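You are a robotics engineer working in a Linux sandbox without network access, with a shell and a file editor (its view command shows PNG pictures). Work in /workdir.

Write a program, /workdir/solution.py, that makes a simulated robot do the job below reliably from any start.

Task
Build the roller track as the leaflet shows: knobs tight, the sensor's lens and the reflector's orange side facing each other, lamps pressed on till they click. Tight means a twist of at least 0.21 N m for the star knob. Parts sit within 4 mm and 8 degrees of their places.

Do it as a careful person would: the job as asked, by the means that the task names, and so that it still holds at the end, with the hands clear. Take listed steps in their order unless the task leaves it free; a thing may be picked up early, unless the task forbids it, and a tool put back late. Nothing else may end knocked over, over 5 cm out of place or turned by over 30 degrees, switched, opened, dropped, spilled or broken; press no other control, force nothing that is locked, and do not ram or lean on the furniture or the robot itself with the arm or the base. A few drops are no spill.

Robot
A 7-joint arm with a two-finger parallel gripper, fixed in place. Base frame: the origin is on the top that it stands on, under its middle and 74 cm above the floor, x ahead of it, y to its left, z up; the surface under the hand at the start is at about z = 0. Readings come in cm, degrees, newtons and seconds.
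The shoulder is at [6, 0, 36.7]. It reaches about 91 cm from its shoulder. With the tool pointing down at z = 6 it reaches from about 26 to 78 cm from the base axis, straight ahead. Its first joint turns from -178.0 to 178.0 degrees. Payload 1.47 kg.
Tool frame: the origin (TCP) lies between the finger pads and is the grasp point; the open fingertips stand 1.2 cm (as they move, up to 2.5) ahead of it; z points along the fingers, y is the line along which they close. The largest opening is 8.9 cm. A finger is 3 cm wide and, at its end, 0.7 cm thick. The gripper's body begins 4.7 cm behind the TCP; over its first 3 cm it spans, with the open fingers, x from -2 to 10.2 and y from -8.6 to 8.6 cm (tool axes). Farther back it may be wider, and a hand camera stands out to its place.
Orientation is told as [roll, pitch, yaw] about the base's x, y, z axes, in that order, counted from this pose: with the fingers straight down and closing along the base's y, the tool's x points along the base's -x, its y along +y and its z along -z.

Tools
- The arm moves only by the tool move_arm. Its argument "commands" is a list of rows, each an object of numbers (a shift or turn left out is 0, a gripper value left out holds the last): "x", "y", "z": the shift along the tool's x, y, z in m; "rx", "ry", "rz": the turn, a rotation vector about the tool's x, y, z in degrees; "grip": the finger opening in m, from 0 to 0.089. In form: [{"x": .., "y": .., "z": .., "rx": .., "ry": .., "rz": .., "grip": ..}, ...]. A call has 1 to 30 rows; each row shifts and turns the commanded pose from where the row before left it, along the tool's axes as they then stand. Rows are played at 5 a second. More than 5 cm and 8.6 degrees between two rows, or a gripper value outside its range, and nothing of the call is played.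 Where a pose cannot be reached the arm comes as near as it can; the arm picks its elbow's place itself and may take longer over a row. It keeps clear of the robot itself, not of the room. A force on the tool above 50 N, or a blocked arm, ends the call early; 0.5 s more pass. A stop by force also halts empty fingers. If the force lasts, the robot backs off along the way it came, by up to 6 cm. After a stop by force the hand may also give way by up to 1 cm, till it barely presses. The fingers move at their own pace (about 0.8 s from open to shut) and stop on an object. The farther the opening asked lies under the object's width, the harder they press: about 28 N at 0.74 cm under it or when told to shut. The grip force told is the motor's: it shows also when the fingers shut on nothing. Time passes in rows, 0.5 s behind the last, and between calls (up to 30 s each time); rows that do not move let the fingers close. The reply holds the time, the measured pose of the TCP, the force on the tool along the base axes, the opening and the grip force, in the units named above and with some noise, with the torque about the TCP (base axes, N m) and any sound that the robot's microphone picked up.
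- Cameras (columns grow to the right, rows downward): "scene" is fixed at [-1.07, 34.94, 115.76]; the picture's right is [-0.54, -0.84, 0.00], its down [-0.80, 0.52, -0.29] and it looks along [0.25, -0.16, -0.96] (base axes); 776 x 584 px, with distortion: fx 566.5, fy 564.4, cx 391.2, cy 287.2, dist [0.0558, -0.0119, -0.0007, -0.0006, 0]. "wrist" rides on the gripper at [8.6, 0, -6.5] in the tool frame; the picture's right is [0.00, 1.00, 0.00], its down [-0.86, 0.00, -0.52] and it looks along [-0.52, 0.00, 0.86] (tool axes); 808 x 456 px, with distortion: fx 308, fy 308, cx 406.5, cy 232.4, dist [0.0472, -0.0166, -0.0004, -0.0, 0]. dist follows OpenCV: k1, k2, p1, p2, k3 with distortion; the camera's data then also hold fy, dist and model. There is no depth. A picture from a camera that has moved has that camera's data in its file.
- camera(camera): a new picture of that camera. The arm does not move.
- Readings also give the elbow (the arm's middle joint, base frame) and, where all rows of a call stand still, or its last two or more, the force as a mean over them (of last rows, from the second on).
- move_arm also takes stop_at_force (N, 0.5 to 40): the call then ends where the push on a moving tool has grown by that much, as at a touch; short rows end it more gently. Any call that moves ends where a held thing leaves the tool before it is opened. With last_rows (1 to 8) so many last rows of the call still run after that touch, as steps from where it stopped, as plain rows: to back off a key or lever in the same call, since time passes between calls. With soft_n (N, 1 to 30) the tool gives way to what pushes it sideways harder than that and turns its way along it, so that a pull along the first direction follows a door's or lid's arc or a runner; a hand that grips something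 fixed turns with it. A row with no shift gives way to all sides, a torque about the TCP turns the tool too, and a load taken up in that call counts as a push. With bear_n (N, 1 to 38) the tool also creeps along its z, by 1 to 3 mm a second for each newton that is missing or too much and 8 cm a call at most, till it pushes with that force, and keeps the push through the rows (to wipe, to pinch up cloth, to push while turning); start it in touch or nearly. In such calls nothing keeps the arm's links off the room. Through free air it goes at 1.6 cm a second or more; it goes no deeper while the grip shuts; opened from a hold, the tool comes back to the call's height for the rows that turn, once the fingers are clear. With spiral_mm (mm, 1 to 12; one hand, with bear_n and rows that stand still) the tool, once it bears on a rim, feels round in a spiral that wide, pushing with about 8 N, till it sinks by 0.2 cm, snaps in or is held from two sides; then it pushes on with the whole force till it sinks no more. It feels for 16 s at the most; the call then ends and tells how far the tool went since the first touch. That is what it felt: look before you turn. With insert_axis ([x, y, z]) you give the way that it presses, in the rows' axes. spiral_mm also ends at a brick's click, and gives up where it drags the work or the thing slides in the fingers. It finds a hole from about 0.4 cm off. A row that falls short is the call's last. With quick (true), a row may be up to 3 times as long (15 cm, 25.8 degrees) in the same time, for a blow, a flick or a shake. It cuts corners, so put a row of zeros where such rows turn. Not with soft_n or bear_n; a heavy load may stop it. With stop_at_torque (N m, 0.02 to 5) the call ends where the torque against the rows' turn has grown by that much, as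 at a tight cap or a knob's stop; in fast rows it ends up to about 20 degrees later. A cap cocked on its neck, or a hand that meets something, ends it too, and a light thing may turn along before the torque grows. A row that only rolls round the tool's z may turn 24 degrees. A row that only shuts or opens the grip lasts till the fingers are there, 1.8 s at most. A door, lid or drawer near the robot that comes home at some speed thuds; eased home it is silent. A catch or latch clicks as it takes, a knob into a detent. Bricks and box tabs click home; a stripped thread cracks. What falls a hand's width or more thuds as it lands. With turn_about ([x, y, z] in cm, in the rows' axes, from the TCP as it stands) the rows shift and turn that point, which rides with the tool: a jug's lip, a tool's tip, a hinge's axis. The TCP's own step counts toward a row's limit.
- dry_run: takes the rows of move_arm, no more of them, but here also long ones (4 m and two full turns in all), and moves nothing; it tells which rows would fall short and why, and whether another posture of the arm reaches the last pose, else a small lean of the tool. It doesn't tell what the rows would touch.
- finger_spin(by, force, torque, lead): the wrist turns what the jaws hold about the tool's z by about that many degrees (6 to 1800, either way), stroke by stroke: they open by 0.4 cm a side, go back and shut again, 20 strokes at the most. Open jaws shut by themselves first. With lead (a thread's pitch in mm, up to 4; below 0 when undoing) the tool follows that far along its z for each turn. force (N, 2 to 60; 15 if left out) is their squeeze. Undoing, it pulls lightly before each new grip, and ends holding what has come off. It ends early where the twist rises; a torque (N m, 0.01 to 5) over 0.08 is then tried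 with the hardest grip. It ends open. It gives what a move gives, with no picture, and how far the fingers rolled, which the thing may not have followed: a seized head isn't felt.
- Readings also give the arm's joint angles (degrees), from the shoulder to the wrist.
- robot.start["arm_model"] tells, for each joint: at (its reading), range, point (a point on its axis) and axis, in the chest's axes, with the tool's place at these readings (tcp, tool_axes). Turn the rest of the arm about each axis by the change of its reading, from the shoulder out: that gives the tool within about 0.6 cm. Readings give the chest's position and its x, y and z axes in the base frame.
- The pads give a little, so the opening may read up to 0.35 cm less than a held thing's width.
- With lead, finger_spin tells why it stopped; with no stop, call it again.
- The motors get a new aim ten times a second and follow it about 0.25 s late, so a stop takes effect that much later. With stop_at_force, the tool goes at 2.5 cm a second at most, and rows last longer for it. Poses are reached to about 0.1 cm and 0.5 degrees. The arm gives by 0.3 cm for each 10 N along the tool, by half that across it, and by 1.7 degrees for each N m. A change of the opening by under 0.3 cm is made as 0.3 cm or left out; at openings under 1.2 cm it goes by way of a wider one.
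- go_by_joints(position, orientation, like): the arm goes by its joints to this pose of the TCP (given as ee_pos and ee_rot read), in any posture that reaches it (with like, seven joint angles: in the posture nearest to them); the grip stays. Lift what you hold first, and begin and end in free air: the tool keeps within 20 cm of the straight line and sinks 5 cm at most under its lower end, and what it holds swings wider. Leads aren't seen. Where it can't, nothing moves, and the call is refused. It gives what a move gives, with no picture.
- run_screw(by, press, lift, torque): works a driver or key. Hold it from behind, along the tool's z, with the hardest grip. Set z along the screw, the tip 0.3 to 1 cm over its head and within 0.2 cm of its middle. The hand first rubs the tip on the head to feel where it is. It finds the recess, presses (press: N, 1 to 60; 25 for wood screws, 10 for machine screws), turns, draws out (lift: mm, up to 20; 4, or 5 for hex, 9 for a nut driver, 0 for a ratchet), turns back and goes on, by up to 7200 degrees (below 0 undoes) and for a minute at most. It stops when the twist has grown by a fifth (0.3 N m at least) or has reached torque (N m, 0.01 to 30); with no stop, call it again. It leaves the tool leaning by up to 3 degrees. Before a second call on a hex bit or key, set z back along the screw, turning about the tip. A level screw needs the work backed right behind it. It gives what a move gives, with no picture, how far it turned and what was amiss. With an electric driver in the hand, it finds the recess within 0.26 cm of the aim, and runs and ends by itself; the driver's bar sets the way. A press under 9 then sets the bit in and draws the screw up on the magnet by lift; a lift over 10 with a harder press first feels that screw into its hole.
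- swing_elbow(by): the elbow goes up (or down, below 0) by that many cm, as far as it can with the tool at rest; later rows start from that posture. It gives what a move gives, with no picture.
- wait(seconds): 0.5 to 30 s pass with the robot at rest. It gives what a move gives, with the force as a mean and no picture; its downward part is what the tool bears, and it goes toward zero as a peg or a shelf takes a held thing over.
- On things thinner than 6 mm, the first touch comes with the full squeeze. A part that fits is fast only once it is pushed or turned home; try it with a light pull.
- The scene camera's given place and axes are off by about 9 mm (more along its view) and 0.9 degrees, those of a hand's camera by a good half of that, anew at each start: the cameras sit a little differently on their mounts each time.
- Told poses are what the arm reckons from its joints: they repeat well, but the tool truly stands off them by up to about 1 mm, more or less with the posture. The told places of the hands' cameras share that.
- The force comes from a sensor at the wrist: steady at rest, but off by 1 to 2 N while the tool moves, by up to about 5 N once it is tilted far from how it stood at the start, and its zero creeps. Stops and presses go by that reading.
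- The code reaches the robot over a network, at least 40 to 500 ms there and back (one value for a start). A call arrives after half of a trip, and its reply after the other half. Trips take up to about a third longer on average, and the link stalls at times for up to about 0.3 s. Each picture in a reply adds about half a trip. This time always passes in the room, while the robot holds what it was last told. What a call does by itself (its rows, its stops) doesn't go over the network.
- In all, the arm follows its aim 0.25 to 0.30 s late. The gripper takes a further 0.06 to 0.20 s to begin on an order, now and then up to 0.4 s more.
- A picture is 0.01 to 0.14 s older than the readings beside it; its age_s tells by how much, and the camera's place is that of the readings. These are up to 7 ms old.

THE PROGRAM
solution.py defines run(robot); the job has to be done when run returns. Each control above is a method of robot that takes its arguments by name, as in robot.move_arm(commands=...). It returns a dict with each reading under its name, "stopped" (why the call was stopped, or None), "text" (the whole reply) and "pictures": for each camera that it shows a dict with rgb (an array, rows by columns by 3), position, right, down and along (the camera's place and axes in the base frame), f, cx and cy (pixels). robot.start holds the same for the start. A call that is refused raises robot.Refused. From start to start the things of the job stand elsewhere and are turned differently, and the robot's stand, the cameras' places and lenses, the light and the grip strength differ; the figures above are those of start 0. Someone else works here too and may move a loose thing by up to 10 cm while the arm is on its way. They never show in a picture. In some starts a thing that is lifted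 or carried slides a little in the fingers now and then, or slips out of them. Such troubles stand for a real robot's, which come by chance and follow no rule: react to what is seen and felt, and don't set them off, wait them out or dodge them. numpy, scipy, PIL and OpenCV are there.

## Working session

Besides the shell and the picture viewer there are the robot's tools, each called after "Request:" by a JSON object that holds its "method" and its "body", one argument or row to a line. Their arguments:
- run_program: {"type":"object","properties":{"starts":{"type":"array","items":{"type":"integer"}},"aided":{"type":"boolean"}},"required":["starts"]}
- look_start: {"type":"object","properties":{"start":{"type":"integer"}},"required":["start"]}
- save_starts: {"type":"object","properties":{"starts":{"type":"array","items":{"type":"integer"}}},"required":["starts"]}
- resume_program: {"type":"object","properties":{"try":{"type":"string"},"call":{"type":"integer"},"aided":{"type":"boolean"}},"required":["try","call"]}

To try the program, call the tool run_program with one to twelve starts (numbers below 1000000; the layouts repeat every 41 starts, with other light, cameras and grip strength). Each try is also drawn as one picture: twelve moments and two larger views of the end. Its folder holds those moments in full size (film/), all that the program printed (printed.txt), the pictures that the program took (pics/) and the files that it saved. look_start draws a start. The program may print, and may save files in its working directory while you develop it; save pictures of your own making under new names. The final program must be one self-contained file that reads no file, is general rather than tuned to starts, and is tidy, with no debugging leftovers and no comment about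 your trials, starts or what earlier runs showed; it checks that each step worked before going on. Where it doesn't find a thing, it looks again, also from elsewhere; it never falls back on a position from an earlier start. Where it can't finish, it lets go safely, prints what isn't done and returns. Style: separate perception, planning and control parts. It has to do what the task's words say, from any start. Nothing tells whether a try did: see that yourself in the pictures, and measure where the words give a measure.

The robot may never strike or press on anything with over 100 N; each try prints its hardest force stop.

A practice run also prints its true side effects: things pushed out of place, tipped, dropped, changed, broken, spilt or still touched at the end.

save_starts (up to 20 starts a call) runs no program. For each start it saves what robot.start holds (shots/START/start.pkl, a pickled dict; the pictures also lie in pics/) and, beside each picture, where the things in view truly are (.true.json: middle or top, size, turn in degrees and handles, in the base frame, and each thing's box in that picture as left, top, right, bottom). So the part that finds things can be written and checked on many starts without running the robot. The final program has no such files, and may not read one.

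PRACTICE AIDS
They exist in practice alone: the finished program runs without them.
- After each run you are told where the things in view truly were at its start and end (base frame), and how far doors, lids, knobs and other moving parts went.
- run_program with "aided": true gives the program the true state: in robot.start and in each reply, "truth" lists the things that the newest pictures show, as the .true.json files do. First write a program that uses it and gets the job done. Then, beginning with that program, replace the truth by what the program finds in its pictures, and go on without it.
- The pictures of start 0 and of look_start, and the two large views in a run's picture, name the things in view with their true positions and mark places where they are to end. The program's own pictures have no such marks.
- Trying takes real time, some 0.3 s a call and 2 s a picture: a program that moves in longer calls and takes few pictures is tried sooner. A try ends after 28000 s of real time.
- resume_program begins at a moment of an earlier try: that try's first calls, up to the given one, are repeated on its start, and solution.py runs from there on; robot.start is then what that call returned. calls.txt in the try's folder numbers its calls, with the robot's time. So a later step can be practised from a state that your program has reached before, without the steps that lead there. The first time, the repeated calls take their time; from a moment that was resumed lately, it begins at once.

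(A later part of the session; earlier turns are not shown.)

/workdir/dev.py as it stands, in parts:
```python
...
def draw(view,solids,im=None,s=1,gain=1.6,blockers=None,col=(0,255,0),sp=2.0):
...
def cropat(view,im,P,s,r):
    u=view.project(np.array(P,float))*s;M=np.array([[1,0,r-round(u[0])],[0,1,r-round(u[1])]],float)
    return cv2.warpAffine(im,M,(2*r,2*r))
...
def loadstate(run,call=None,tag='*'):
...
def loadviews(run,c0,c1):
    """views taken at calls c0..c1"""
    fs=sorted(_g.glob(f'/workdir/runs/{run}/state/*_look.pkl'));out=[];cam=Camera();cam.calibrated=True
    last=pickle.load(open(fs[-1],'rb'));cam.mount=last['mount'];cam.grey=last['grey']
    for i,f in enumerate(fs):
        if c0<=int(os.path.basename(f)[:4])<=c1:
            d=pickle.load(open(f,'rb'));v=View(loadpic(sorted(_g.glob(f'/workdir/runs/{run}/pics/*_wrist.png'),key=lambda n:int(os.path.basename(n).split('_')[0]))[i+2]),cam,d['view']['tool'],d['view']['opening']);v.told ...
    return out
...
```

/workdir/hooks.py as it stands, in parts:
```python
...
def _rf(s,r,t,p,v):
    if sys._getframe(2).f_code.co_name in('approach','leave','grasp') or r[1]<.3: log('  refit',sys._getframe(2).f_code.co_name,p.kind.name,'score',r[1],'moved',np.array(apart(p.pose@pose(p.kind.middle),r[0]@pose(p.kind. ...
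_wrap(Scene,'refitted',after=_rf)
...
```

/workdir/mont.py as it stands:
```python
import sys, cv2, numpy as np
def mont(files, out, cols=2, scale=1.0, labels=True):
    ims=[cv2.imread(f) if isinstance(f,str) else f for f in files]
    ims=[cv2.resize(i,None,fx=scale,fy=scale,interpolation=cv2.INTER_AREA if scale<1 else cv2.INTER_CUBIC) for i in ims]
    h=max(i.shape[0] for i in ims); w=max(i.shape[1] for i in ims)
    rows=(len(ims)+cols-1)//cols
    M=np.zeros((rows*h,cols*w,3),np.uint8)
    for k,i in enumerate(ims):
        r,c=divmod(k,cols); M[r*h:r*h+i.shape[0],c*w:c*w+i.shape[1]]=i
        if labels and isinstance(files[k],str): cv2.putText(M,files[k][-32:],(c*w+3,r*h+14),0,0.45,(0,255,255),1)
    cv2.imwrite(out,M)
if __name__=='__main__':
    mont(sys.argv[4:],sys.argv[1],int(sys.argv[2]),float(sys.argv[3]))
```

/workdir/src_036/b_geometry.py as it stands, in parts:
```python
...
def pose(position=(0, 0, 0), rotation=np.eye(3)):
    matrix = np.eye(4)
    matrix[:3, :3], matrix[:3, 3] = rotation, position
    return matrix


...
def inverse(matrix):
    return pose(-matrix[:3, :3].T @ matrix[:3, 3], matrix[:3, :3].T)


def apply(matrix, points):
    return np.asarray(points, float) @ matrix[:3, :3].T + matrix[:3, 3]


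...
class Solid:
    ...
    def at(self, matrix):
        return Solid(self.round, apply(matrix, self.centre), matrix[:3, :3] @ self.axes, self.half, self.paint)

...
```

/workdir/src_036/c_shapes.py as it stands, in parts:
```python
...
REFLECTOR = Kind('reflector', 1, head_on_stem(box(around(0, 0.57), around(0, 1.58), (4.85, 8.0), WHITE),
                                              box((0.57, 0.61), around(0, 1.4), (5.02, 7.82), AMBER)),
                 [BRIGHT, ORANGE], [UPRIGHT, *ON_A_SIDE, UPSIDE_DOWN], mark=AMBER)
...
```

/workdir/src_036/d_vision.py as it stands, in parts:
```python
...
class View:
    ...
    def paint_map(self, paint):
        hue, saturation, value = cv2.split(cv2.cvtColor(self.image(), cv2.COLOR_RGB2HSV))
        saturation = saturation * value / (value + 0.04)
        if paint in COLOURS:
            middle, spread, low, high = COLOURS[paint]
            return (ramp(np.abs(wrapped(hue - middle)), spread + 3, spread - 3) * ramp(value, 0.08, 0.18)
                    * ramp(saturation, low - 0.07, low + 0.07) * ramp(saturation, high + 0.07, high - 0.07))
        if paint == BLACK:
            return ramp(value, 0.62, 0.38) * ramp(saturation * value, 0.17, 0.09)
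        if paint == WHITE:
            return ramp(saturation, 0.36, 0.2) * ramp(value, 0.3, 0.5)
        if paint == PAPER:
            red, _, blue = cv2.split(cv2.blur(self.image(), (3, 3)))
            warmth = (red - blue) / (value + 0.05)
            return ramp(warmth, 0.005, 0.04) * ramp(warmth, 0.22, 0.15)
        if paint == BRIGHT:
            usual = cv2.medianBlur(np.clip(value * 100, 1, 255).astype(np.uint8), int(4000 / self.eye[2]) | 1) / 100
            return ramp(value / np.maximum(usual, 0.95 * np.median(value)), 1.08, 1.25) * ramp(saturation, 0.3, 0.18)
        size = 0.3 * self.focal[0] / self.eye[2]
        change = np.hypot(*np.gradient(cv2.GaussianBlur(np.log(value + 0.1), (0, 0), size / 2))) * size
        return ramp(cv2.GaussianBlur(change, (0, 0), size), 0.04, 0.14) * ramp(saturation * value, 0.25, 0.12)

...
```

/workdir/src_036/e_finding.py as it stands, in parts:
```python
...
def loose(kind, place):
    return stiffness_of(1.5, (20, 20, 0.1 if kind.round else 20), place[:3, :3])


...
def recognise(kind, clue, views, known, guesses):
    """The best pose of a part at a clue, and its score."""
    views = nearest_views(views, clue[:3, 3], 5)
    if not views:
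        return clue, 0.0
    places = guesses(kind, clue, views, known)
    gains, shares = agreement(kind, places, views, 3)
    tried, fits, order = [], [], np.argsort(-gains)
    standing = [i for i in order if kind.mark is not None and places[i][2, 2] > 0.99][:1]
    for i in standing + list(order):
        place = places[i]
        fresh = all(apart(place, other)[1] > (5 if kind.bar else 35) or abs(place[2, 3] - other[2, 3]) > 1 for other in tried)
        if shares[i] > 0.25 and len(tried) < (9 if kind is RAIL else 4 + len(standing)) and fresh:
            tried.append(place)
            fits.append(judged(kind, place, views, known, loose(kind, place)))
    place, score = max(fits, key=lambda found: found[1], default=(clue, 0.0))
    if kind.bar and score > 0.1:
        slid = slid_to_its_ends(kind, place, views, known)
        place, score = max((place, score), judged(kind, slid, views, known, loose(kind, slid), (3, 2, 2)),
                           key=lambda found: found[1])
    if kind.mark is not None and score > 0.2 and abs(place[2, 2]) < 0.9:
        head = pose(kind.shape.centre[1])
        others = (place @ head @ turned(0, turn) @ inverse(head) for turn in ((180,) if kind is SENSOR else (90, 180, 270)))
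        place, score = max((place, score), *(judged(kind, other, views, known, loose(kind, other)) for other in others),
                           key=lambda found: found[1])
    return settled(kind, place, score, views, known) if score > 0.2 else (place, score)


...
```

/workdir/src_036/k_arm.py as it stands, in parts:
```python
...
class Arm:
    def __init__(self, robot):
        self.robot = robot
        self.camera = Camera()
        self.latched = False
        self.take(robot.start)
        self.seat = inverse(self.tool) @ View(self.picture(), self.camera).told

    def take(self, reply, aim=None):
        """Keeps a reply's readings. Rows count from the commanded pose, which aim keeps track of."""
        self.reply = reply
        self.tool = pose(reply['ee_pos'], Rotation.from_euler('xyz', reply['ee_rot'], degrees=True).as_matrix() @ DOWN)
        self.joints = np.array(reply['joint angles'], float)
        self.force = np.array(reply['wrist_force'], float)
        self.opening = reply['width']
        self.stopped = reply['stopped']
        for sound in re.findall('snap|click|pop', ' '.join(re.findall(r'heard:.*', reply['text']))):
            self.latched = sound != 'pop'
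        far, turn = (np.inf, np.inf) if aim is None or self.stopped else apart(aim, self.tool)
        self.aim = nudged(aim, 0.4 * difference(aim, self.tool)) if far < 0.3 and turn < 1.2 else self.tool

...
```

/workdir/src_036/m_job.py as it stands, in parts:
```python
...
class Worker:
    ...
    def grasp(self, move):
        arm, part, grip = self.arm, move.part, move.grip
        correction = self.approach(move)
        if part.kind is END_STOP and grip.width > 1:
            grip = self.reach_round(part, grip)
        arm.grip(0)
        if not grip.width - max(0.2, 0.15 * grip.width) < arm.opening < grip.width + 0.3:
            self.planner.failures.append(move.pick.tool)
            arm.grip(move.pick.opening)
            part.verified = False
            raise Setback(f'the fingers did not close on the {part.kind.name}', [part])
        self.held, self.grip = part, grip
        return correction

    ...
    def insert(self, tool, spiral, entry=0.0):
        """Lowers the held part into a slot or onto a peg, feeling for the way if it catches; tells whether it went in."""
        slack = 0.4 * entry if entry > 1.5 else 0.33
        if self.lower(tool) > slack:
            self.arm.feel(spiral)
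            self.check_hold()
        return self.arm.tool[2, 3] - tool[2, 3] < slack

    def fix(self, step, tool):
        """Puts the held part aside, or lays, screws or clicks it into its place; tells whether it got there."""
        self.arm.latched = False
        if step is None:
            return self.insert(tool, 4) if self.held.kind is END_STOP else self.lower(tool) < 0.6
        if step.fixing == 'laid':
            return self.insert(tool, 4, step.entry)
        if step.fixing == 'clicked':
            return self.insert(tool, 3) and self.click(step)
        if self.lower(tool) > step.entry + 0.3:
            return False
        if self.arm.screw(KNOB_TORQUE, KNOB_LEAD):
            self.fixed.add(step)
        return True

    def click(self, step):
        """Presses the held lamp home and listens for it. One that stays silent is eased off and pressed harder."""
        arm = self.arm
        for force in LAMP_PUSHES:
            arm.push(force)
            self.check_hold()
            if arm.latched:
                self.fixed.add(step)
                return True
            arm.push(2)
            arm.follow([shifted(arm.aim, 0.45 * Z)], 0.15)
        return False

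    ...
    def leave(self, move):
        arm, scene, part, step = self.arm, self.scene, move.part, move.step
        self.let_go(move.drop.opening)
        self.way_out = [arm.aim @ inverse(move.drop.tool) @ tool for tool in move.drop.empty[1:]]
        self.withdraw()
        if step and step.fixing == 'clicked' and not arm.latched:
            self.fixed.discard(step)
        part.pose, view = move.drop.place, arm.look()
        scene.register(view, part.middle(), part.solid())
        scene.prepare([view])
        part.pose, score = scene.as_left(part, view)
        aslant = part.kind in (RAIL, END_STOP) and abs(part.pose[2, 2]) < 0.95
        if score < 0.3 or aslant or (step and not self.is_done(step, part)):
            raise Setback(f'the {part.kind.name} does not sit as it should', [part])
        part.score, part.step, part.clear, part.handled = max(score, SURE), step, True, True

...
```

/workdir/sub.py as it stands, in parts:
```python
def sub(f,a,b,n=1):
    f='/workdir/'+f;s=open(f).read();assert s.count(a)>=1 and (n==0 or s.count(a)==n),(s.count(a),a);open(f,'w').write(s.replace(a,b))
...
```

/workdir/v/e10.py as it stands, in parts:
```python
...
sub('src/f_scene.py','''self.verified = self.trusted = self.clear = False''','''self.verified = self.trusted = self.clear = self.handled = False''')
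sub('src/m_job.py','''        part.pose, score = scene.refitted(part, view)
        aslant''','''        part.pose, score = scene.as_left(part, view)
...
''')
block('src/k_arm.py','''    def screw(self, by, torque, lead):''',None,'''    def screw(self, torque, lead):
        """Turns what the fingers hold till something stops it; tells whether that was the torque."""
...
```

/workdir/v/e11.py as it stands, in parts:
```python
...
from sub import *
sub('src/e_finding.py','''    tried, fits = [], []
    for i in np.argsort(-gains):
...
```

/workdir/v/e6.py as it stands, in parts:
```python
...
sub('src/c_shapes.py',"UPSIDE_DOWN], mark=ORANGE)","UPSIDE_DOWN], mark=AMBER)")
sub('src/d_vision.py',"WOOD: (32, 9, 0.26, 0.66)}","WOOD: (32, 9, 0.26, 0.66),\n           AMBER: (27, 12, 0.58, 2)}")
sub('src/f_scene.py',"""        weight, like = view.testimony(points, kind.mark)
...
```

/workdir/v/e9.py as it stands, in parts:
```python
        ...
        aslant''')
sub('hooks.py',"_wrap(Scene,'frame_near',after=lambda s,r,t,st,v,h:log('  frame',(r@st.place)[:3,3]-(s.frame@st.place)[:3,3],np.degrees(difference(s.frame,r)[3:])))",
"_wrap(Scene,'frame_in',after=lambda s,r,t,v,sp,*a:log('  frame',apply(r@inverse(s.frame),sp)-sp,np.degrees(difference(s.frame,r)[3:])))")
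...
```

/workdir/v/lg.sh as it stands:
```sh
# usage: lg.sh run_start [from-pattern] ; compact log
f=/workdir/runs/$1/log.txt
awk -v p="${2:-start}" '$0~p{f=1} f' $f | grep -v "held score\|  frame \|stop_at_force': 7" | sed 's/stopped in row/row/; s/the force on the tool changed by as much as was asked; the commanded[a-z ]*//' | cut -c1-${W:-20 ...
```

View /workdir/runs/036_start66/film.png

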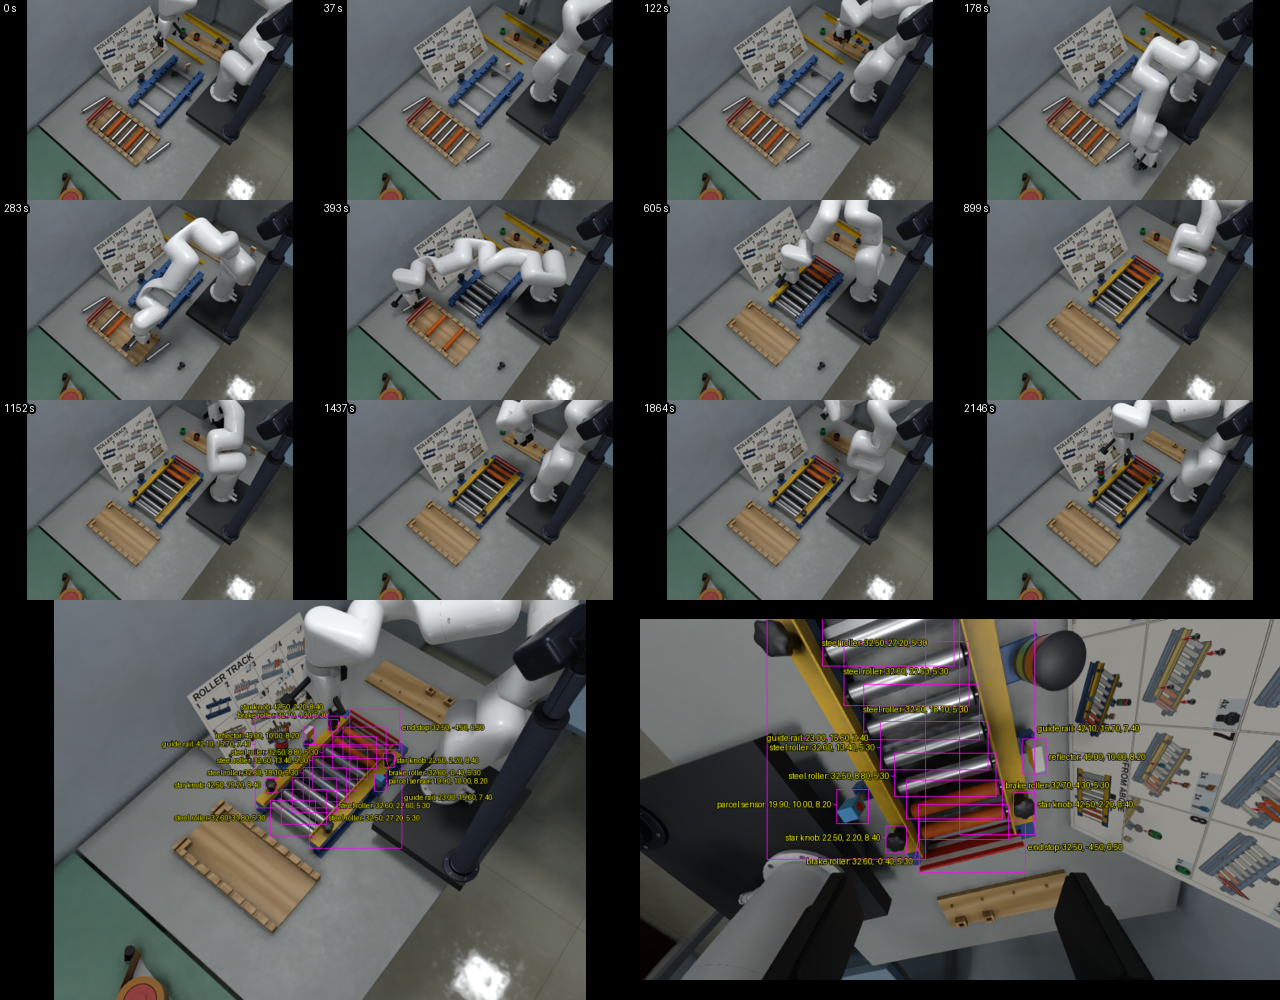

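```bash
cd /workdir && for d in runs/036_*; do echo "$d snaps $(grep -c 'heard: snap' $d/log.txt) pops $(grep -c 'pop' $d/log.txt) tight $(grep -c 'rose to the torque' $d/log.txt) thud $(grep -c thud $d/log.txt) refused $(grep -c REFUSED $d/log.txt) stops $(grep -v "stop_at_force': 7" $d/log.txt | grep -c 'stopped in')"; done; for s in 61 66 69 64 60 46 55; do echo "== $s"; grep -v "held score\|  frame \|stop_at_force': 7" runs/036_start$s/log.txt | grep -B3 -A4 SETBACK | cut -c1-210; done
```

```text
runs/036_start46 snaps 2 pops 0 tight 4 thud 0 refused 3 stops 4
runs/036_start55 snaps 2 pops 0 tight 4 thud 0 refused 0 stops 0
runs/036_start56 snaps 0 pops 0 tight 1 thud 0 refused 0 stops 3
runs/036_start57 snaps 2 pops 0 tight 4 thud 0 refused 0 stops 2
runs/036_start60 snaps 2 pops 0 tight 4 thud 0 refused 0 stops 1
runs/036_start61 snaps 2 pops 0 tight 4 thud 0 refused 0 stops 0
runs/036_start62 snaps 2 pops 0 tight 4 thud 0 refused 0 stops 0
runs/036_start64 snaps 2 pops 0 tight 4 thud 0 refused 0 stops 2
runs/036_start66 snaps 2 pops 0 tight 4 thud 1 refused 0 stops 1
runs/036_start67 snaps 2 pops 1 tight 4 thud 0 refused 0 stops 1
runs/036_start69 snaps 2 pops 0 tight 4 thud 0 refused 0 stops 1
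runs/036_start70 snaps 2 pops 0 tight 4 thud 0 refused 0 stops 2
== 61
   611 #315  ADVANCE star knob 1
   611 #315   MOVE star knob at [ -0.2 -37.6   2.7] -> [  1. -26.   1.] lean 0,0 cost 0.3,0.0,0.4 op 3.8,4.8 ways 2
   622 #320    refit approach star knob score 0.58 moved [0.11 0.27] err [-0.03  0.13 -0.02]
   629 #323  SETBACK the fingers did not close on the star knob [('star knob', array([ -0.3, -37.5,   2.7]))]
   633 #324   look_again ['star knob'] [ -0.27 -37.48   2.69]
   654 #340    search 5 views cpu 1.32 [('star knob', [-4.1, -42.8, 2.6], 0.19, 0.64)]  []
   654 #340  ADVANCE star knob 1
   654 #340   MOVE star knob at [ -4.1 -42.8   2.6] -> [-24. -42.   0.] lean 40,40 cost 1.5,7.0,3.4 op 4.8,4.8 ways 2
== 66
  1625 #502    refit approach reflector score 0.54 moved [0.02 0.09] err [-0.03 -0.02 -0.01]
  1632 #504    grasped w 3.19
  1644 #509        go_by_joints {} [ 13.7  -16.01  19.89] w 0.0 F [0.1, 3.6, -0.5] the held thing left the tool; the commanded pose is now the measured one ['heard: thud'] [] 
  1644 #509  SETBACK the reflector slipped out of the fingers []
  1646 #510   look_again ['reflector'] [ 13.7  -16.01   2.  ]
  1659 #519    search 4 views cpu 11.4 [('reflector', [9.7, -35.9, 1.6], -0.01, 0.57)]  []
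  1659 #519    search 4 views cpu 7.58 [('reflector', [9.7, -35.9, 1.6], -0.01, 0.57)]  []
  1659 #519  ADVANCE reflector
--
  1695 #525    grasped w 1.2
  1718 #539    lowered, above -0.44
  1724 #542    refit as_left reflector score 0.25 moved [0.55 3.31] 
  1724 #542  SETBACK the reflector does not sit as it should [('reflector', array([  9. , -29.5,   4. ]))]
  1724 #542   look_again ['reflector'] [  8.98 -29.45   4.  ]
  1738 #552    search 4 views cpu 18.31 [] MISSING ['reflector']
  1738 #552    search 4 views cpu 21.28 [] MISSING ['reflector']
  1738 #552  SURVEY
== 69
   579 #263  ADVANCE far guide rail
   579 #263   MOVE guide rail at [  3.5 -26.7   1.2] -> far guide rail lean 0,0 cost 0.3,1.4,1.6 op 2.1,2.1 ways 2
   590 #267    refit approach guide rail score 0.66 moved [0.66 2.15] err [ 0.05  0.   -0.02]
   590 #267  SETBACK the guide rail is not where it was [('guide rail', array([  3.5, -26.7,   1.2]))]
   590 #267   look_again ['guide rail'] [  3.55 -26.73   1.19]
   608 #278    search 4 views cpu 1.05 [('guide rail', [3.6, -27.3, 1.2], 1.0, 0.87)]  []
   608 #278  ADVANCE far guide rail
   608 #278   MOVE guide rail at [  3.6 -27.3   1.2] -> far guide rail lean 0,0 cost 1.1,0.4,1.3 op 2.1,2.1 ways 2
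--
   968 #382   MOVE star knob at [  1.4 -37.2   2.7] -> [-33. -51.   0.] lean 36,60 cost 3.5,5.2,8.7 op 3.8,4.8 ways 2
   975 #386    refit approach star knob score 0.7 moved [0.04 0.04] 
   975 #386    refit strays reflector score 0.17 moved [0.03 0.36] err [ 0.08  0.03 -0.05]
   975 #386  SETBACK the reflector is not where it was [('reflector', array([  2.7, -46.5,   5.1]))]
   975 #386   look_again ['reflector'] [  2.7  -46.46   5.15]
   994 #399    search 5 views cpu 0.91 [('reflector', [2.6, -46.5, 5.2], 1.0, 0.74)]  []
   994 #399  ADVANCE star knob 2
   994 #399   MOVE star knob at [  1.4 -37.2   2.7] -> [-33. -51.   0.] lean 36,60 cost 3.5,5.2,8.7 op 3.8,4.8 ways 2
== 64
   656 #338   MOVE star knob at [  1.  -30.5   1.5] -> [ 11. -30.   1.] lean 0,0 cost 0.3,0.1,0.5 op 4.8,4.8 ways 2
   666 #342    refit approach star knob score 0.61 moved [0.04 0.52] err [ 0.08 -0.11 -0.02]
   666 #342    refit strays reflector score 0.06 moved [0.07 0.08] err [-0.01  0.07 -0.04]
   666 #342  SETBACK the reflector is not where it was [('reflector', array([ -5.9, -32.3,   1.6]))]
   666 #342   look_again ['reflector'] [ -5.89 -32.31   1.56]
   680 #353    search 4 views cpu 5.62 [('reflector', [-5.9, -32.3, 1.6], -0.0, 0.57)]  []
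   680 #353    search 4 views cpu 6.4 [('reflector', [-5.9, -32.3, 1.6], -0.0, 0.57)]  []
   680 #353  ADVANCE star knob 1
== 60
  1532 #498    refit approach star knob score 0.67 moved [0.12 0.11] 
  1539 #500    grasped w 3.0
  1542 #501        move_arm {'stop_at_force': 15} [-24.07 -51.04  11.39] w 0.0 F [-0.9, -0.6, 0.6] stopped in row 11: the held thing left the tool; the commanded pose is now the measured on [] [] 
  1542 #501  SETBACK the star knob slipped out of the fingers []
  1546 #503   look_again ['star knob'] [-24.07 -51.05   2.  ]
  1571 #521    search 5 views cpu 0.98 [('star knob', [-23.9, -51.0, 1.9], 1.0, 0.75)]  []
  1571 #521  ADVANCE star knob 4
  1571 #521   MOVE star knob at [-23.9 -51.    1.9] -> star knob 4 lean 0,0 cost 0.3,0.9,1.2 op 4.8,4.8 ways 2
== 46
  1654 #500  ADVANCE reflector
  1654 #500   MOVE reflector at [ 23.2 -37.4   4. ] -> reflector lean 0,0 cost 0.0,0.9,0.0 op 5.0,5.0 ways 2
  1667 #506    refit approach reflector score 0.28 moved [0.03 0.29] err [ 0.04  0.05 -0.  ]
  1667 #506  SETBACK the reflector is not where it was [('reflector', array([ 23.2, -37.4,   4. ]))]
  1667 #506   look_again ['reflector'] [ 23.19 -37.42   4.  ]
  1684 #518    search 5 views cpu 0.98 [('reflector', [23.2, -37.5, 4.0], 1.0, 0.68)]  []
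  1684 #518  ADVANCE reflector
  1684 #518   MOVE reflector at [ 23.2 -37.5   4. ] -> reflector lean 0,0 cost 0.0,0.9,0.0 op 5.0,5.0 ways 2
== 55
   113 #67   ADVANCE roller 1
   113 #67    MOVE steel roller at [-1.2 21.1  1.5] -> roller 1 lean 2,2 cost 0.3,0.1,0.1 op 4.3,4.3 ways 4
   126 #73     refit approach steel roller score 0.3 moved [0.08 0.7 ] err [-0.01 -0.58  0.35]
   126 #73   SETBACK the steel roller is not where it was [('steel roller', array([-1.2, 21.1,  1.5]))]
   126 #73    look_again ['steel roller'] [-1.18 21.14  1.55]
   144 #85     search 5 views cpu 3.52 [('steel roller', [-1.1, 21.6, 1.2], 0.0, 0.77)]  []
   144 #85   ADVANCE roller 1
   144 #85    MOVE steel roller at [-1.1 21.6  1.2] -> roller 1 lean 2,2 cost 0.3,0.2,0.1 op 4.3,4.3 ways 2
--
   336 #178  ADVANCE roller 6
   336 #178   MOVE steel roller at [28.1 38.1  1.2] -> roller 6 lean 2,2 cost 0.3,0.3,0.9 op 4.3,3.2 ways 2
   343 #182    refit approach steel roller score 0.64 moved [0.06 0.03] err [ 0.1  -0.09  0.05]
   351 #185  SETBACK the fingers did not close on the steel roller [('steel roller', array([28.2, 38. ,  1.2]))]
   355 #186   look_again ['steel roller'] [28.19 38.05  1.24]
   375 #201    search 5 views cpu 2.23 [('steel roller', [30.6, 29.2, 1.2], -0.0, 0.77)]  []
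   375 #201  ADVANCE roller 6
   375 #201   MOVE steel roller at [30.6 29.2  1.2] -> roller 6 lean 2,2 cost 0.3,0.4,0.9 op 4.3,3.2 ways 2
```

```bash
cd /workdir && grep -B12 -A14 pop runs/036_start67/log.txt | cut -c1-330; echo; W=230 bash v/lg.sh 036_start66 "reflector slipped" | head -42; for s in 46 56 57 60 64 69 70; do echo == $s; grep -v "stop_at_force': 7" runs/036_start$s/log.txt | grep 'stopped in' | cut -c1-170; done
```

```text
  1751 #611  ADVANCE red lamp
  1751 #611   MOVE red lamp at [-22.4 -41.5   1.8] -> red lamp lean 0,0 cost 0.0,0.3,0.0 op 5.5,5.5 ways 2
  1758 #615    refit approach red lamp score 0.66 moved [0.09 0.52] 
  1764 #617    grasped w 3.68
  1775 #623    held score 0.77 shift [ 0.04  0.01 -0.03] turn [ 0.07 -2.54  0.  ] 
  1775 #623    frame [0.05 0.03 0.01] [0.   0.01 0.  ]
  1777 #625    held score 0.74 shift [-0.01  0.    0.01] turn [0.04 0.04 0.  ] 
  1777 #625    frame [0.05 0.   0.02] [ 0.01  0.02 -0.01]
  1780 #627    held score 0.72 shift [-0. -0.  0.] turn [ 0.06 -0.04  0.  ] 
  1780 #627    frame [0.05 0.01 0.04] [ 0.03  0.04 -0.  ]
  1784 #629        move_arm {'stop_at_force': 7} [13.66  5.98 18.49] w 3.68 F [-0.8, -1.2, 0.4] stopped in row 9: the force on the tool changed by as much as was asked; the commanded pos [] [] 
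  1784 #629    lowered, above 0.48
  1802 #630        move_arm {'bear_n': 10, 'spiral_mm': 3} [13.79  5.97 18.11] w 3.68 F [-2.2, 0.4, 7.7] None ['heard: pop'] [] 's z of: [170.0, -220.0] the tool went since the first touch: [0.14, -0.02, 0.08] chest position: [-0.02, -0.01, 36.7] chest axes: [[1.0, 0.0, 0.0001], [0.0, 1.0, 0.0], [-0.0001, 0.0, 1.0]] heard: pop
  1805 #631        move_arm {'bear_n': 28, 'soft_n': 3} [13.78  6.04 17.82] w 3.68 F [-4.8, -1.7, 26.5] None ['heard: snap, snap'] [] , 64.91] joints allow a turn about the tool's z of: [170.0, -220.0] chest position: [-0.03, -0.02, 36.7] chest axes: [[1.0, 0.0, 0.0004], [0.0, 1.0, 0.0002], [-0.0004, -0.0002, 1.0]] heard: snap, 
  1810 #634    frame [0.04 0.03 0.01] [0.01 0.01 0.  ]
  1810 #634   look_again [] [0. 0. 6.]
  1821 #643    frame [ 0.02 -0.05  0.02] [-0.01 -0.    0.01]
  1821 #643    frame [0.1  0.05 0.07] [0.02 0.01 0.03]
  1821 #643    frame [ 0.01 -0.07  0.02] [ 0.02  0.01 -0.01]
  1821 #643    frame [ 0.03 -0.01  0.03] [-0.01  0.01 -0.  ]
  1828 #644  END frame [32.52 14.02  0.01] 0.05

  1644 #509  SETBACK the reflector slipped out of the fingers []
  1646 #510   look_again ['reflector'] [ 13.7  -16.01   2.  ]
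  1659 #519    search 4 views cpu 11.4 [('reflector', [9.7, -35.9, 1.6], -0.01, 0.57)]  []
  1659 #519    search 4 views cpu 7.58 [('reflector', [9.7, -35.9, 1.6], -0.01, 0.57)]  []
  1659 #519  ADVANCE reflector
  1659 #519   MOVE reflector at [  9.7 -35.9   1.6] -> [  9. -30.  -0.] lean 41,50 cost 1.0,4.3,6.1 op 3.0,3.0 ways 2
  1689 #523    refit approach reflector score 0.58 moved [0.04 0.14] err [-0.19 -1.1  -0.13]
  1695 #525    grasped w 1.2
  1718 #539    lowered, above -0.44
  1724 #542    refit as_left reflector score 0.25 moved [0.55 3.31] 
  1724 #542  SETBACK the reflector does not sit as it should [('reflector', array([  9. , -29.5,   4. ]))]
  1724 #542   look_again ['reflector'] [  8.98 -29.45   4.  ]
  1738 #552    search 4 views cpu 18.31 [] MISSING ['reflector']
  1738 #552    search 4 views cpu 21.28 [] MISSING ['reflector']
  1738 #552  SURVEY
  1803 #580    search 12 views cpu 22.06 [('green lamp', [20.4, -42.4, 2.1], 1.0, 0.78), ('sensor', [-13.8, -36.2, 4.0], 1.0, 0.57), ('red lamp', [9.8, -43.0, 3.0], 1.0, 0.67), ('reflector', [-0.5, -30.0, 4.0], -1.0, 0.59)]  []
  1803 #580   look_again ['sensor'] [-13.81 -36.17   4.  ]
  1850 #593    search 16 views cpu 1.61 [('sensor', [-13.8, -36.2, 4.0], 1.0, 0.71)]  []
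  1850 #593   look_again ['reflector'] [ -0.52 -29.95   4.01]
  1867 #604    search 16 views cpu 2.06 [('reflector', [-0.5, -30.0, 4.0], -1.0, 0.62)]  []
  1867 #604    search 12 views cpu 0.67 []  []
  1867 #604  ADVANCE reflector
  1867 #604   MOVE reflector at [ -0.5 -30.    4. ] -> [-20. -54.   2.] lean 30,60 cost 4.5,2.0,8.4 op 2.8,2.8 ways 2
  1880 #608    refit approach reflector score 0.36 moved [0.09 0.27] err [-0.03 -0.05  0.03]
  1887 #610    grasped w 1.15
  1906 #620    lowered, above -0.15
  1912 #623  ADVANCE reflector
  1912 #623   MOVE reflector at [-24.  -54.    1.6] -> reflector lean 50,40 cost 1.0,6.0,4.0 op 3.0,3.0 ways 2
  1924 #629    refit approach reflector score 0.81 moved [0.03 0.19] err [-0.06 -0.05 -0.03]
  1930 #631    grasped w 1.2
  1955 #643    lowered, above 0.02
  1961 #646  ADVANCE sensor
  1961 #646   MOVE sensor at [-13.8 -36.2   4. ] -> sensor lean 0,0 cost 0.0,0.9,1.3 op 3.8,3.8 ways 2
  1971 #652    refit approach sensor score 0.58 moved [0.01 1.29] err [ 0.08 -0.01 -0.02]
  1977 #654    grasped w 1.99
  2002 #665    lowered, above -0.02
  2007 #668  ADVANCE green lamp
  2007 #668   MOVE green lamp at [ 20.4 -42.4   2.1] -> green lamp lean 0,0 cost 0.0,0.0,0.0 op 5.5,5.5 ways 2
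  2018 #675    refit approach green lamp score 0.87 moved [0.08 0.47] err [-0.   -0.06 -0.07]
  2025 #677    grasped w 3.67
  2046 #688    lowered, above 0.53
  2058 #689        move_arm {'bear_n': 10, 'spiral_mm': 3} [13.73  5.91 14.52] w 3.67 F [-0.8, -0.9, 1.5] row 2: it sank and bears again, or is held from two sides; the commanded pose i [] [] on: [-0.01, 0.01, 36.7] chest axes: [[
== 46
   460 #217        move_arm {'bear_n': 10, 'spiral_mm': 4} [-0.2  -9.97  7.03] w 2.45 F [0.1, 0.0, -1.5] stopped in row 2: it sank and bears again, or is held from two si
   518 #239        move_arm {'bear_n': 10, 'spiral_mm': 4} [ -0.19 -14.37   7.  ] w 2.45 F [-1.7, -0.7, 1.8] stopped in row 2: it sank and bears again, or is held from tw
  1722 #535        move_arm {'bear_n': 10, 'spiral_mm': 4} [12.63 -4.12 11.72] w 3.2 F [-0.7, 0.3, 0.7] stopped in row 2: it sank and bears again, or is held from two sid
  1816 #582        move_arm {'bear_n': 10, 'spiral_mm': 3} [13.65  5.98 14.56] w 3.64 F [0.0, -0.5, 2.0] stopped in row 2: it sank and bears again, or is held from two si
== 56
   453 #216        move_arm {'bear_n': 10, 'spiral_mm': 4} [-0.16 -9.92  7.04] w 2.51 F [0.0, -0.1, -2.1] stopped in row 2: it sank and bears again, or is held from two s
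   566 #261        move_arm {'bear_n': 10, 'spiral_mm': 4} [  2.83 -18.67   6.85] w 0.41 F [-0.5, -0.3, -0.2] stopped in row 2: it sank and bears again, or is held from t
   643 #299        move_arm {'bear_n': 10, 'spiral_mm': 4} [  0.66 -18.56   8.53] w 0.41 F [0.2, 1.0, -0.7] stopped in row 2: it sank and bears again, or is held from two
== 57
   572 #298        move_arm {'bear_n': 10, 'spiral_mm': 4} [-7.84 -3.77  9.27] w 0.27 F [0.2, 0.1, 1.9] stopped in row 2: it sank and bears again, or is held from two sid
  1686 #570        move_arm {'bear_n': 10, 'spiral_mm': 3} [13.7   6.   17.82] w 3.71 F [2.7, -0.3, 0.7] stopped in row 2: it sank and bears again, or is held from two si
== 60
  1542 #501        move_arm {'stop_at_force': 15} [-24.07 -51.04  11.39] w 0.0 F [-0.9, -0.6, 0.6] stopped in row 11: the held thing left the tool; the commanded pose is 
== 64
  1850 #655        move_arm {'bear_n': 10, 'spiral_mm': 3} [13.6   5.95 14.34] w 3.68 F [1.0, 0.8, 0.3] stopped in row 2: it sank and bears again, or is held from two sid
  1903 #677        move_arm {'bear_n': 10, 'spiral_mm': 3} [13.67  5.98 17.85] w 3.73 F [1.0, 1.3, -0.1] stopped in row 2: it sank and bears again, or is held from two si
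== 69
  1853 #599        move_arm {'bear_n': 10, 'spiral_mm': 3} [13.62  5.93 14.42] w 3.68 F [0.0, 0.1, 0.1] stopped in row 2: it sank and bears again, or is held from two sid
== 70
   563 #265        move_arm {'bear_n': 10, 'spiral_mm': 4} [  0.1  -18.54   8.07] w 0.39 F [0.0, 0.5, 0.2] stopped in row 2: it sank and bears again, or is held from two 
  1785 #567        move_arm {'bear_n': 10, 'spiral_mm': 3} [13.71  5.95 14.4 ] w 3.69 F [-0.6, 0.0, 1.0] stopped in row 2: it sank and bears again, or is held from two si
```

```bash
cd /workdir && sed -n '/#519  ADVANCE/,/#552  SURVEY/p' runs/036_start66/log.txt | cut -c1-200; cat > v/t22.py <<'EOF'
from dev import *
run='036_start66';ims=[]
for v in loadviews(run,511,552):
    d,sc=loadstate(run,v.call,'look')
    t=[t for t in v.truth or [] if 'refl' in t['name']];print(v.call,[(apply(inverse(sc.frame),x['centre']).round(1),x.get('size')) for x in t])
    ps=sc.loose(REFLECTOR)
    if d['held']: P=v.tool@inverse(d['grip'].tool)
    else: P=ps[0].pose if ps else sc.frame@pose((9.7,-35.9,0))
    im=draw(v,[REFLECTOR.shape.at(P)] if ps else [],s=2,sp=4.0);im=cropat(v,im,apply(P,REFLECTOR.middle),2,160)
    cv2.putText(im,str(v.call),(5,20),0,.7,(0,0,255),2);ims.append(im)
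ims+=[ims[0]*0]*(-len(ims)%4);cv2.imwrite('v/a.png',np.concatenate([np.concatenate(ims[i:i+4],1) for i in range(0,len(ims),4)]))
EOF
./py v/t22.py
```

```text
  1659 #519  ADVANCE reflector
  1659 #519   MOVE reflector at [  9.7 -35.9   1.6] -> [  9. -30.  -0.] lean 41,50 cost 1.0,4.3,6.1 op 3.0,3.0 ways 2
  1689 #523    refit approach reflector score 0.58 moved [0.04 0.14] err [-0.19 -1.1  -0.13]
  1695 #525    grasped w 1.2
  1709 #533    held score 0.65 shift [-0.34  0.   -0.17] turn [-0.03  0.94  0.06] err [ 0.16 -0.09 -0.74]
  1711 #535    held score 0.5 shift [ 0.04 -0.   -0.02] turn [ 0.04  0.49 -0.05] err [ 0.09 -0.01 -0.72]
  1714 #537    held score 0.54 shift [ 0.07  0.   -0.04] turn [-0.03  1.3   0.05] err [-0.01  0.01 -0.73]
  1718 #539    lowered, above -0.44
  1724 #542    refit as_left reflector score 0.25 moved [0.55 3.31] 
  1724 #542  SETBACK the reflector does not sit as it should [('reflector', array([  9. , -29.5,   4. ]))]
  1724 #542   look_again ['reflector'] [  8.98 -29.45   4.  ]
  1738 #552    frame [ 0.   -0.04 -0.  ] [-0. -0. -0.]
  1738 #552    frame [-0.04 -0.03  0.  ] [-0.    0.    0.01]
  1738 #552    frame [-0.03 -0.    0.  ] [0.   0.   0.02]
  1738 #552    frame [ 0.01 -0.01  0.02] [0.02 0.   0.  ]
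  1738 #552    search 4 views cpu 18.31 [] MISSING ['reflector']
  1738 #552    search 4 views cpu 21.28 [] MISSING ['reflector']
  1738 #552  SURVEY
513 [(array([  9.9, -34.8,   1.7]), [3.2, 1.2, 8.0])]
515 [(array([  9.9, -34.8,   1.7]), [3.2, 1.2, 8.0])]
517 [(array([  9.9, -34.8,   1.7]), [3.2, 1.2, 8.0])]
519 [(array([  9.9, -34.8,   1.7]), [3.2, 1.2, 8.0])]
523 [(array([  9.9, -34.8,   1.7]), [3.2, 1.2, 8.0])]
533 [(array([  8.9, -29.9,  14.1]), [3.2, 1.2, 8.0])]
535 [(array([  8.8, -30. ,  10.7]), [3.2, 1.2, 8.0])]
537 [(array([  8.9, -30. ,   5.7]), [3.2, 1.2, 8.0])]
542 [(array([ -0.5, -30. ,   4. ]), [3.2, 1.2, 8.0])]
546 [(array([ -0.5, -30. ,   4. ]), [3.2, 1.2, 8.0])]
548 [(array([ -0.5, -30. ,   4. ]), [3.2, 1.2, 8.0])]
550 [(array([ -0.5, -30. ,   4. ]), [3.2, 1.2, 8.0])]
552 [(array([ -0.5, -30. ,   4. ]), [3.2, 1.2, 8.0])]
```

View /workdir/v/a.png

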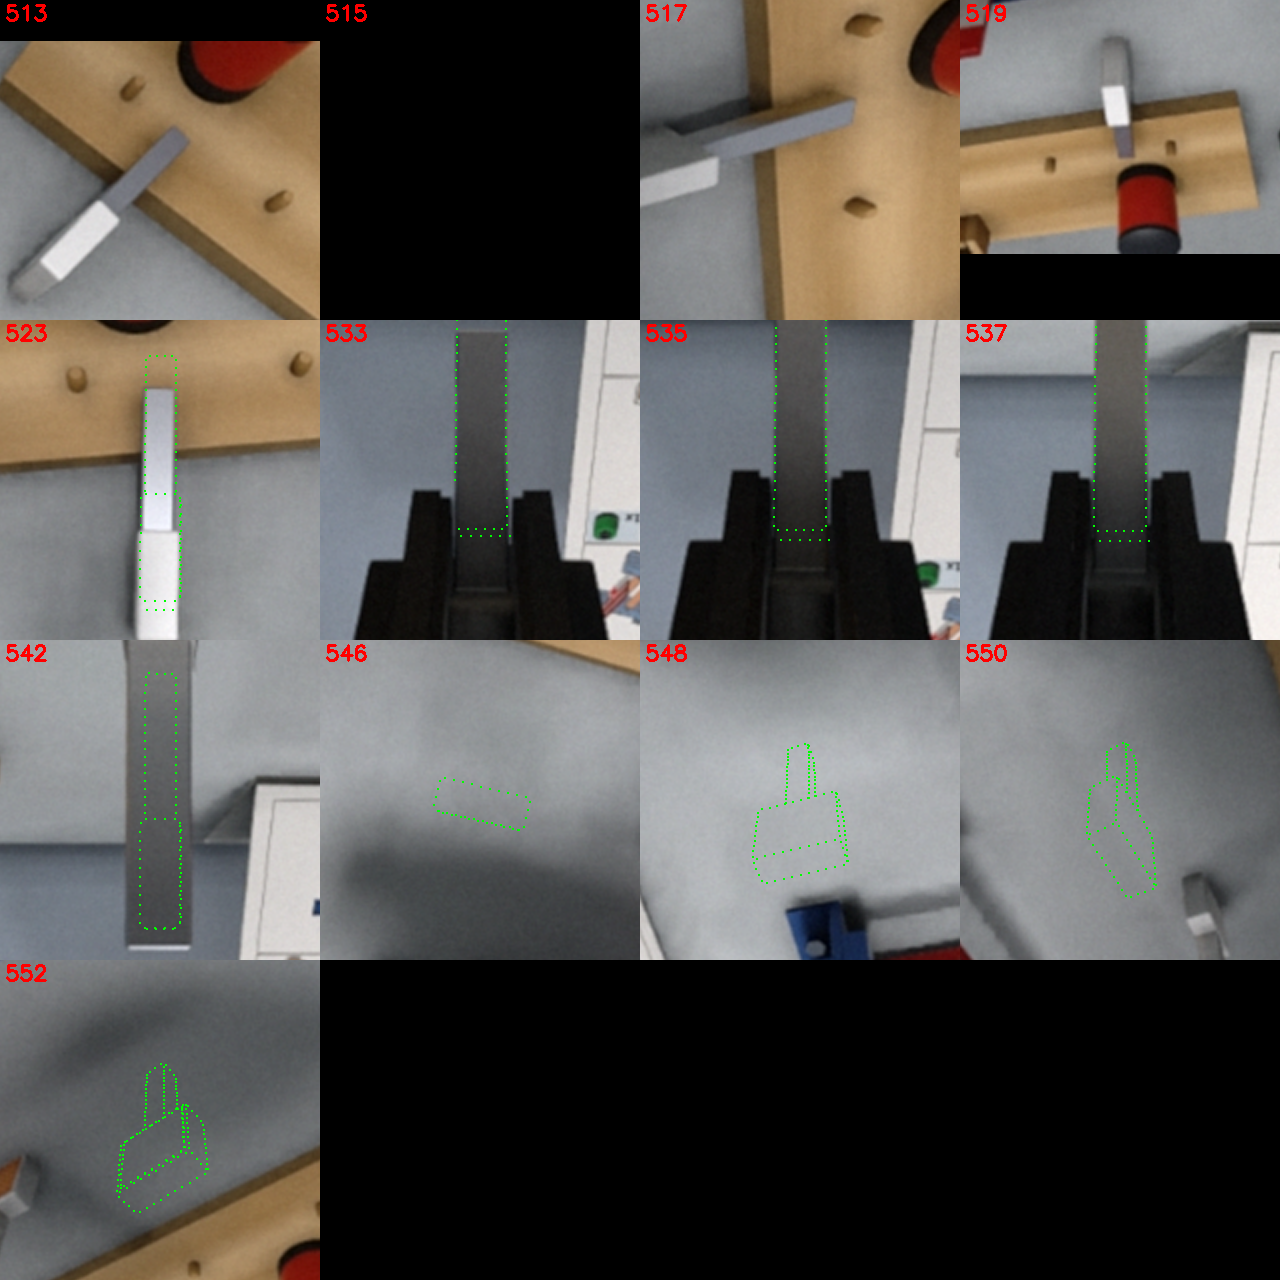

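```bash
cd /workdir && cat > v/e12.py <<'EOF'
import sys; sys.path.insert(0,'/workdir')
from sub import *
sub('src/d_vision.py','''            usual = cv2.medianBlur(np.clip(value * 100, 1, 255).astype(np.uint8), int(4000 / self.eye[2]) | 1) / 100
''','''            window = int(4000 / max(self.eye[2], 16)) | 1
            usual = cv2.medianBlur(np.clip(value * 100, 1, 255).astype(np.uint8), window) / 100
''')
sub('src/e_finding.py','''    if kind.bar and score > 0.1:
''','''    lying_head = kind.mark is not None and abs(place[2, 2]) < 0.9
    if (kind.bar or lying_head) and score > 0.1:
''')
sub('src/e_finding.py','''    if kind.mark is not None and score > 0.2 and abs(place[2, 2]) < 0.9:
''','''    if lying_head and score > 0.2:
''')
sub('src/k_arm.py','''        self.latched = False
''','''        self.clicks = 0
''')
sub('src/k_arm.py','''        for sound in re.findall('snap|click|pop', ' '.join(re.findall(r'heard:.*', reply['text']))):
            self.latched = sound != 'pop'
''','''        sounds = ' '.join(re.findall(r'heard:.*', reply['text']))
        self.clicks += len(re.findall('snap|click', sounds)) - sounds.count('pop')
''')
sub('src/k_arm.py','''        """Keeps a reply's readings. Rows count from the commanded pose, which aim keeps track of."""''',
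'''        """Keeps a reply's readings. Rows count from the commanded pose, which aim keeps track of; a pop undoes a click."""''')
sub('src/m_job.py','''        self.arm.latched = False
''','')
sub('src/m_job.py','''        self.held, self.grip = part, grip
''','''        self.held, self.grip, arm.clicks = part, grip, 0
''')
sub('src/m_job.py','''            if arm.latched:''','''            if arm.clicks > 0:''')
sub('src/m_job.py','''and not arm.latched:''','''and arm.clicks < 1:''')
sub('hooks.py',"in('approach','leave','grasp')","in('approach','as_left','grasp')")
EOF
python3 v/e12.py; grep -n latched src/*.py hooks.py; W=200 bash v/lg.sh 034_start18 "FAULT" | head -40
```

```text
  1676 #549    FAULT injected reflector [ 11.81 -12.69  20.97]
  1678 #550        move_arm {} [ 11.81 -12.58  20.97] w 5.2 F [0.4, -0.6, -0.2] None ['heard: thud'] [] 
  1681 #552  SETBACK the reflector slipped out of the fingers []
  1683 #553   look_again ['reflector'] [ 11.81 -12.59   1.99]
  1699 #565    search 5 views cpu 20.54 [] MISSING ['reflector']
  1699 #565    search 5 views cpu 9.56 [('reflector', [16.0, -8.4, 0.6], -0.0, 0.47)]  []
  1699 #565  ADVANCE reflector
  1699 #565   MOVE SHOVE top=True reflector at [16.  -8.4  0.6] by [0.9 2.9 0. ] lean 0 cost 3.2
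  1735 #569    refit approach reflector score 0.15 moved [0.01 0.33] 
  1735 #569  SETBACK the reflector is not where it was [('reflector', array([16. , -8.4,  0.6]))]
  1735 #569   look_again ['reflector'] [15.96 -8.35  0.57]
  1752 #582    search 5 views cpu 11.68 [('reflector', [16.0, -8.4, 0.6], 0.0, 0.44)]  []
  1752 #582    search 5 views cpu 2.02 [('reflector', [14.6, -13.0, 0.9], 0.06, 0.6)]  []
  1752 #582  ADVANCE reflector
  1752 #582   MOVE SHOVE top=False reflector at [ 14.6 -13.    0.9] by [0.9 2.9 0. ] lean 20 cost 6.3
  1790 #587    refit approach reflector score 0.55 moved [0.21 1.44] err [ 0.15 -0.29  0.32]
  1802 #590   look_again ['reflector'] [ 15.6  -10.35   0.91]
  1818 #602    search 5 views cpu 0.92 [('reflector', [15.4, -10.3, 0.6], -0.0, 0.75)]  []
  1818 #602  ADVANCE reflector
  1818 #602   planned False cpu 33.75
  1818 #602  SURVEY
  1877 #631    search 12 views cpu 1.7 [('green lamp', [-11.4, -55.3, 2.0], 1.0, 0.81), ('sensor', [12.9, -50.9, 4.0], 1.0, 0.76), ('red lamp', [18.7, -52.2, 1.8], 1.0, 0.82), ('reflector', [15.5, -10
  1877 #631    search 12 views cpu 0.69 []  []
  1877 #631  ADVANCE reflector
  1877 #631   planned False cpu 33.16
  1877 #631  SURVEY
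  1943 #661    search 12 views cpu 1.38 [('green lamp', [-11.4, -55.3, 2.0], 1.0, 0.86), ('sensor', [12.9, -50.8, 4.0], 1.0, 0.83), ('red lamp', [18.7, -52.2, 1.8], 1.0, 0.83), ('reflector', [15.5, -1
  1943 #661    search 12 views cpu 0.7 []  []
  1943 #661  ADVANCE reflector
  1943 #661   planned False cpu 33.76
  1943 #661  SURVEY
  2006 #690    search 12 views cpu 1.65 [('green lamp', [-11.4, -55.3, 2.0], 1.0, 0.73), ('sensor', [12.9, -50.8, 4.0], 1.0, 0.84), ('red lamp', [18.8, -52.2, 1.8], 1.0, 0.85), ('reflector', [15.5, -1
  2006 #690    search 12 views cpu 0.72 []  []
  2006 #690  ADVANCE reflector
  2006 #690   planned False cpu 34.47
  2006 #690  SURVEY
  2074 #722    search 12 views cpu 1.37 [('green lamp', [-11.4, -55.3, 2.0], 1.0, 0.82), ('sensor', [12.9, -50.8, 4.0], 1.0, 0.8), ('red lamp', [18.7, -52.2, 1.8], 1.0, 0.79), ('reflector', [15.5, -10
  2074 #722    search 12 views cpu 0.65 []  []
  2074 #722  ADVANCE reflector
  2074 #722   planned False cpu 35.33
```

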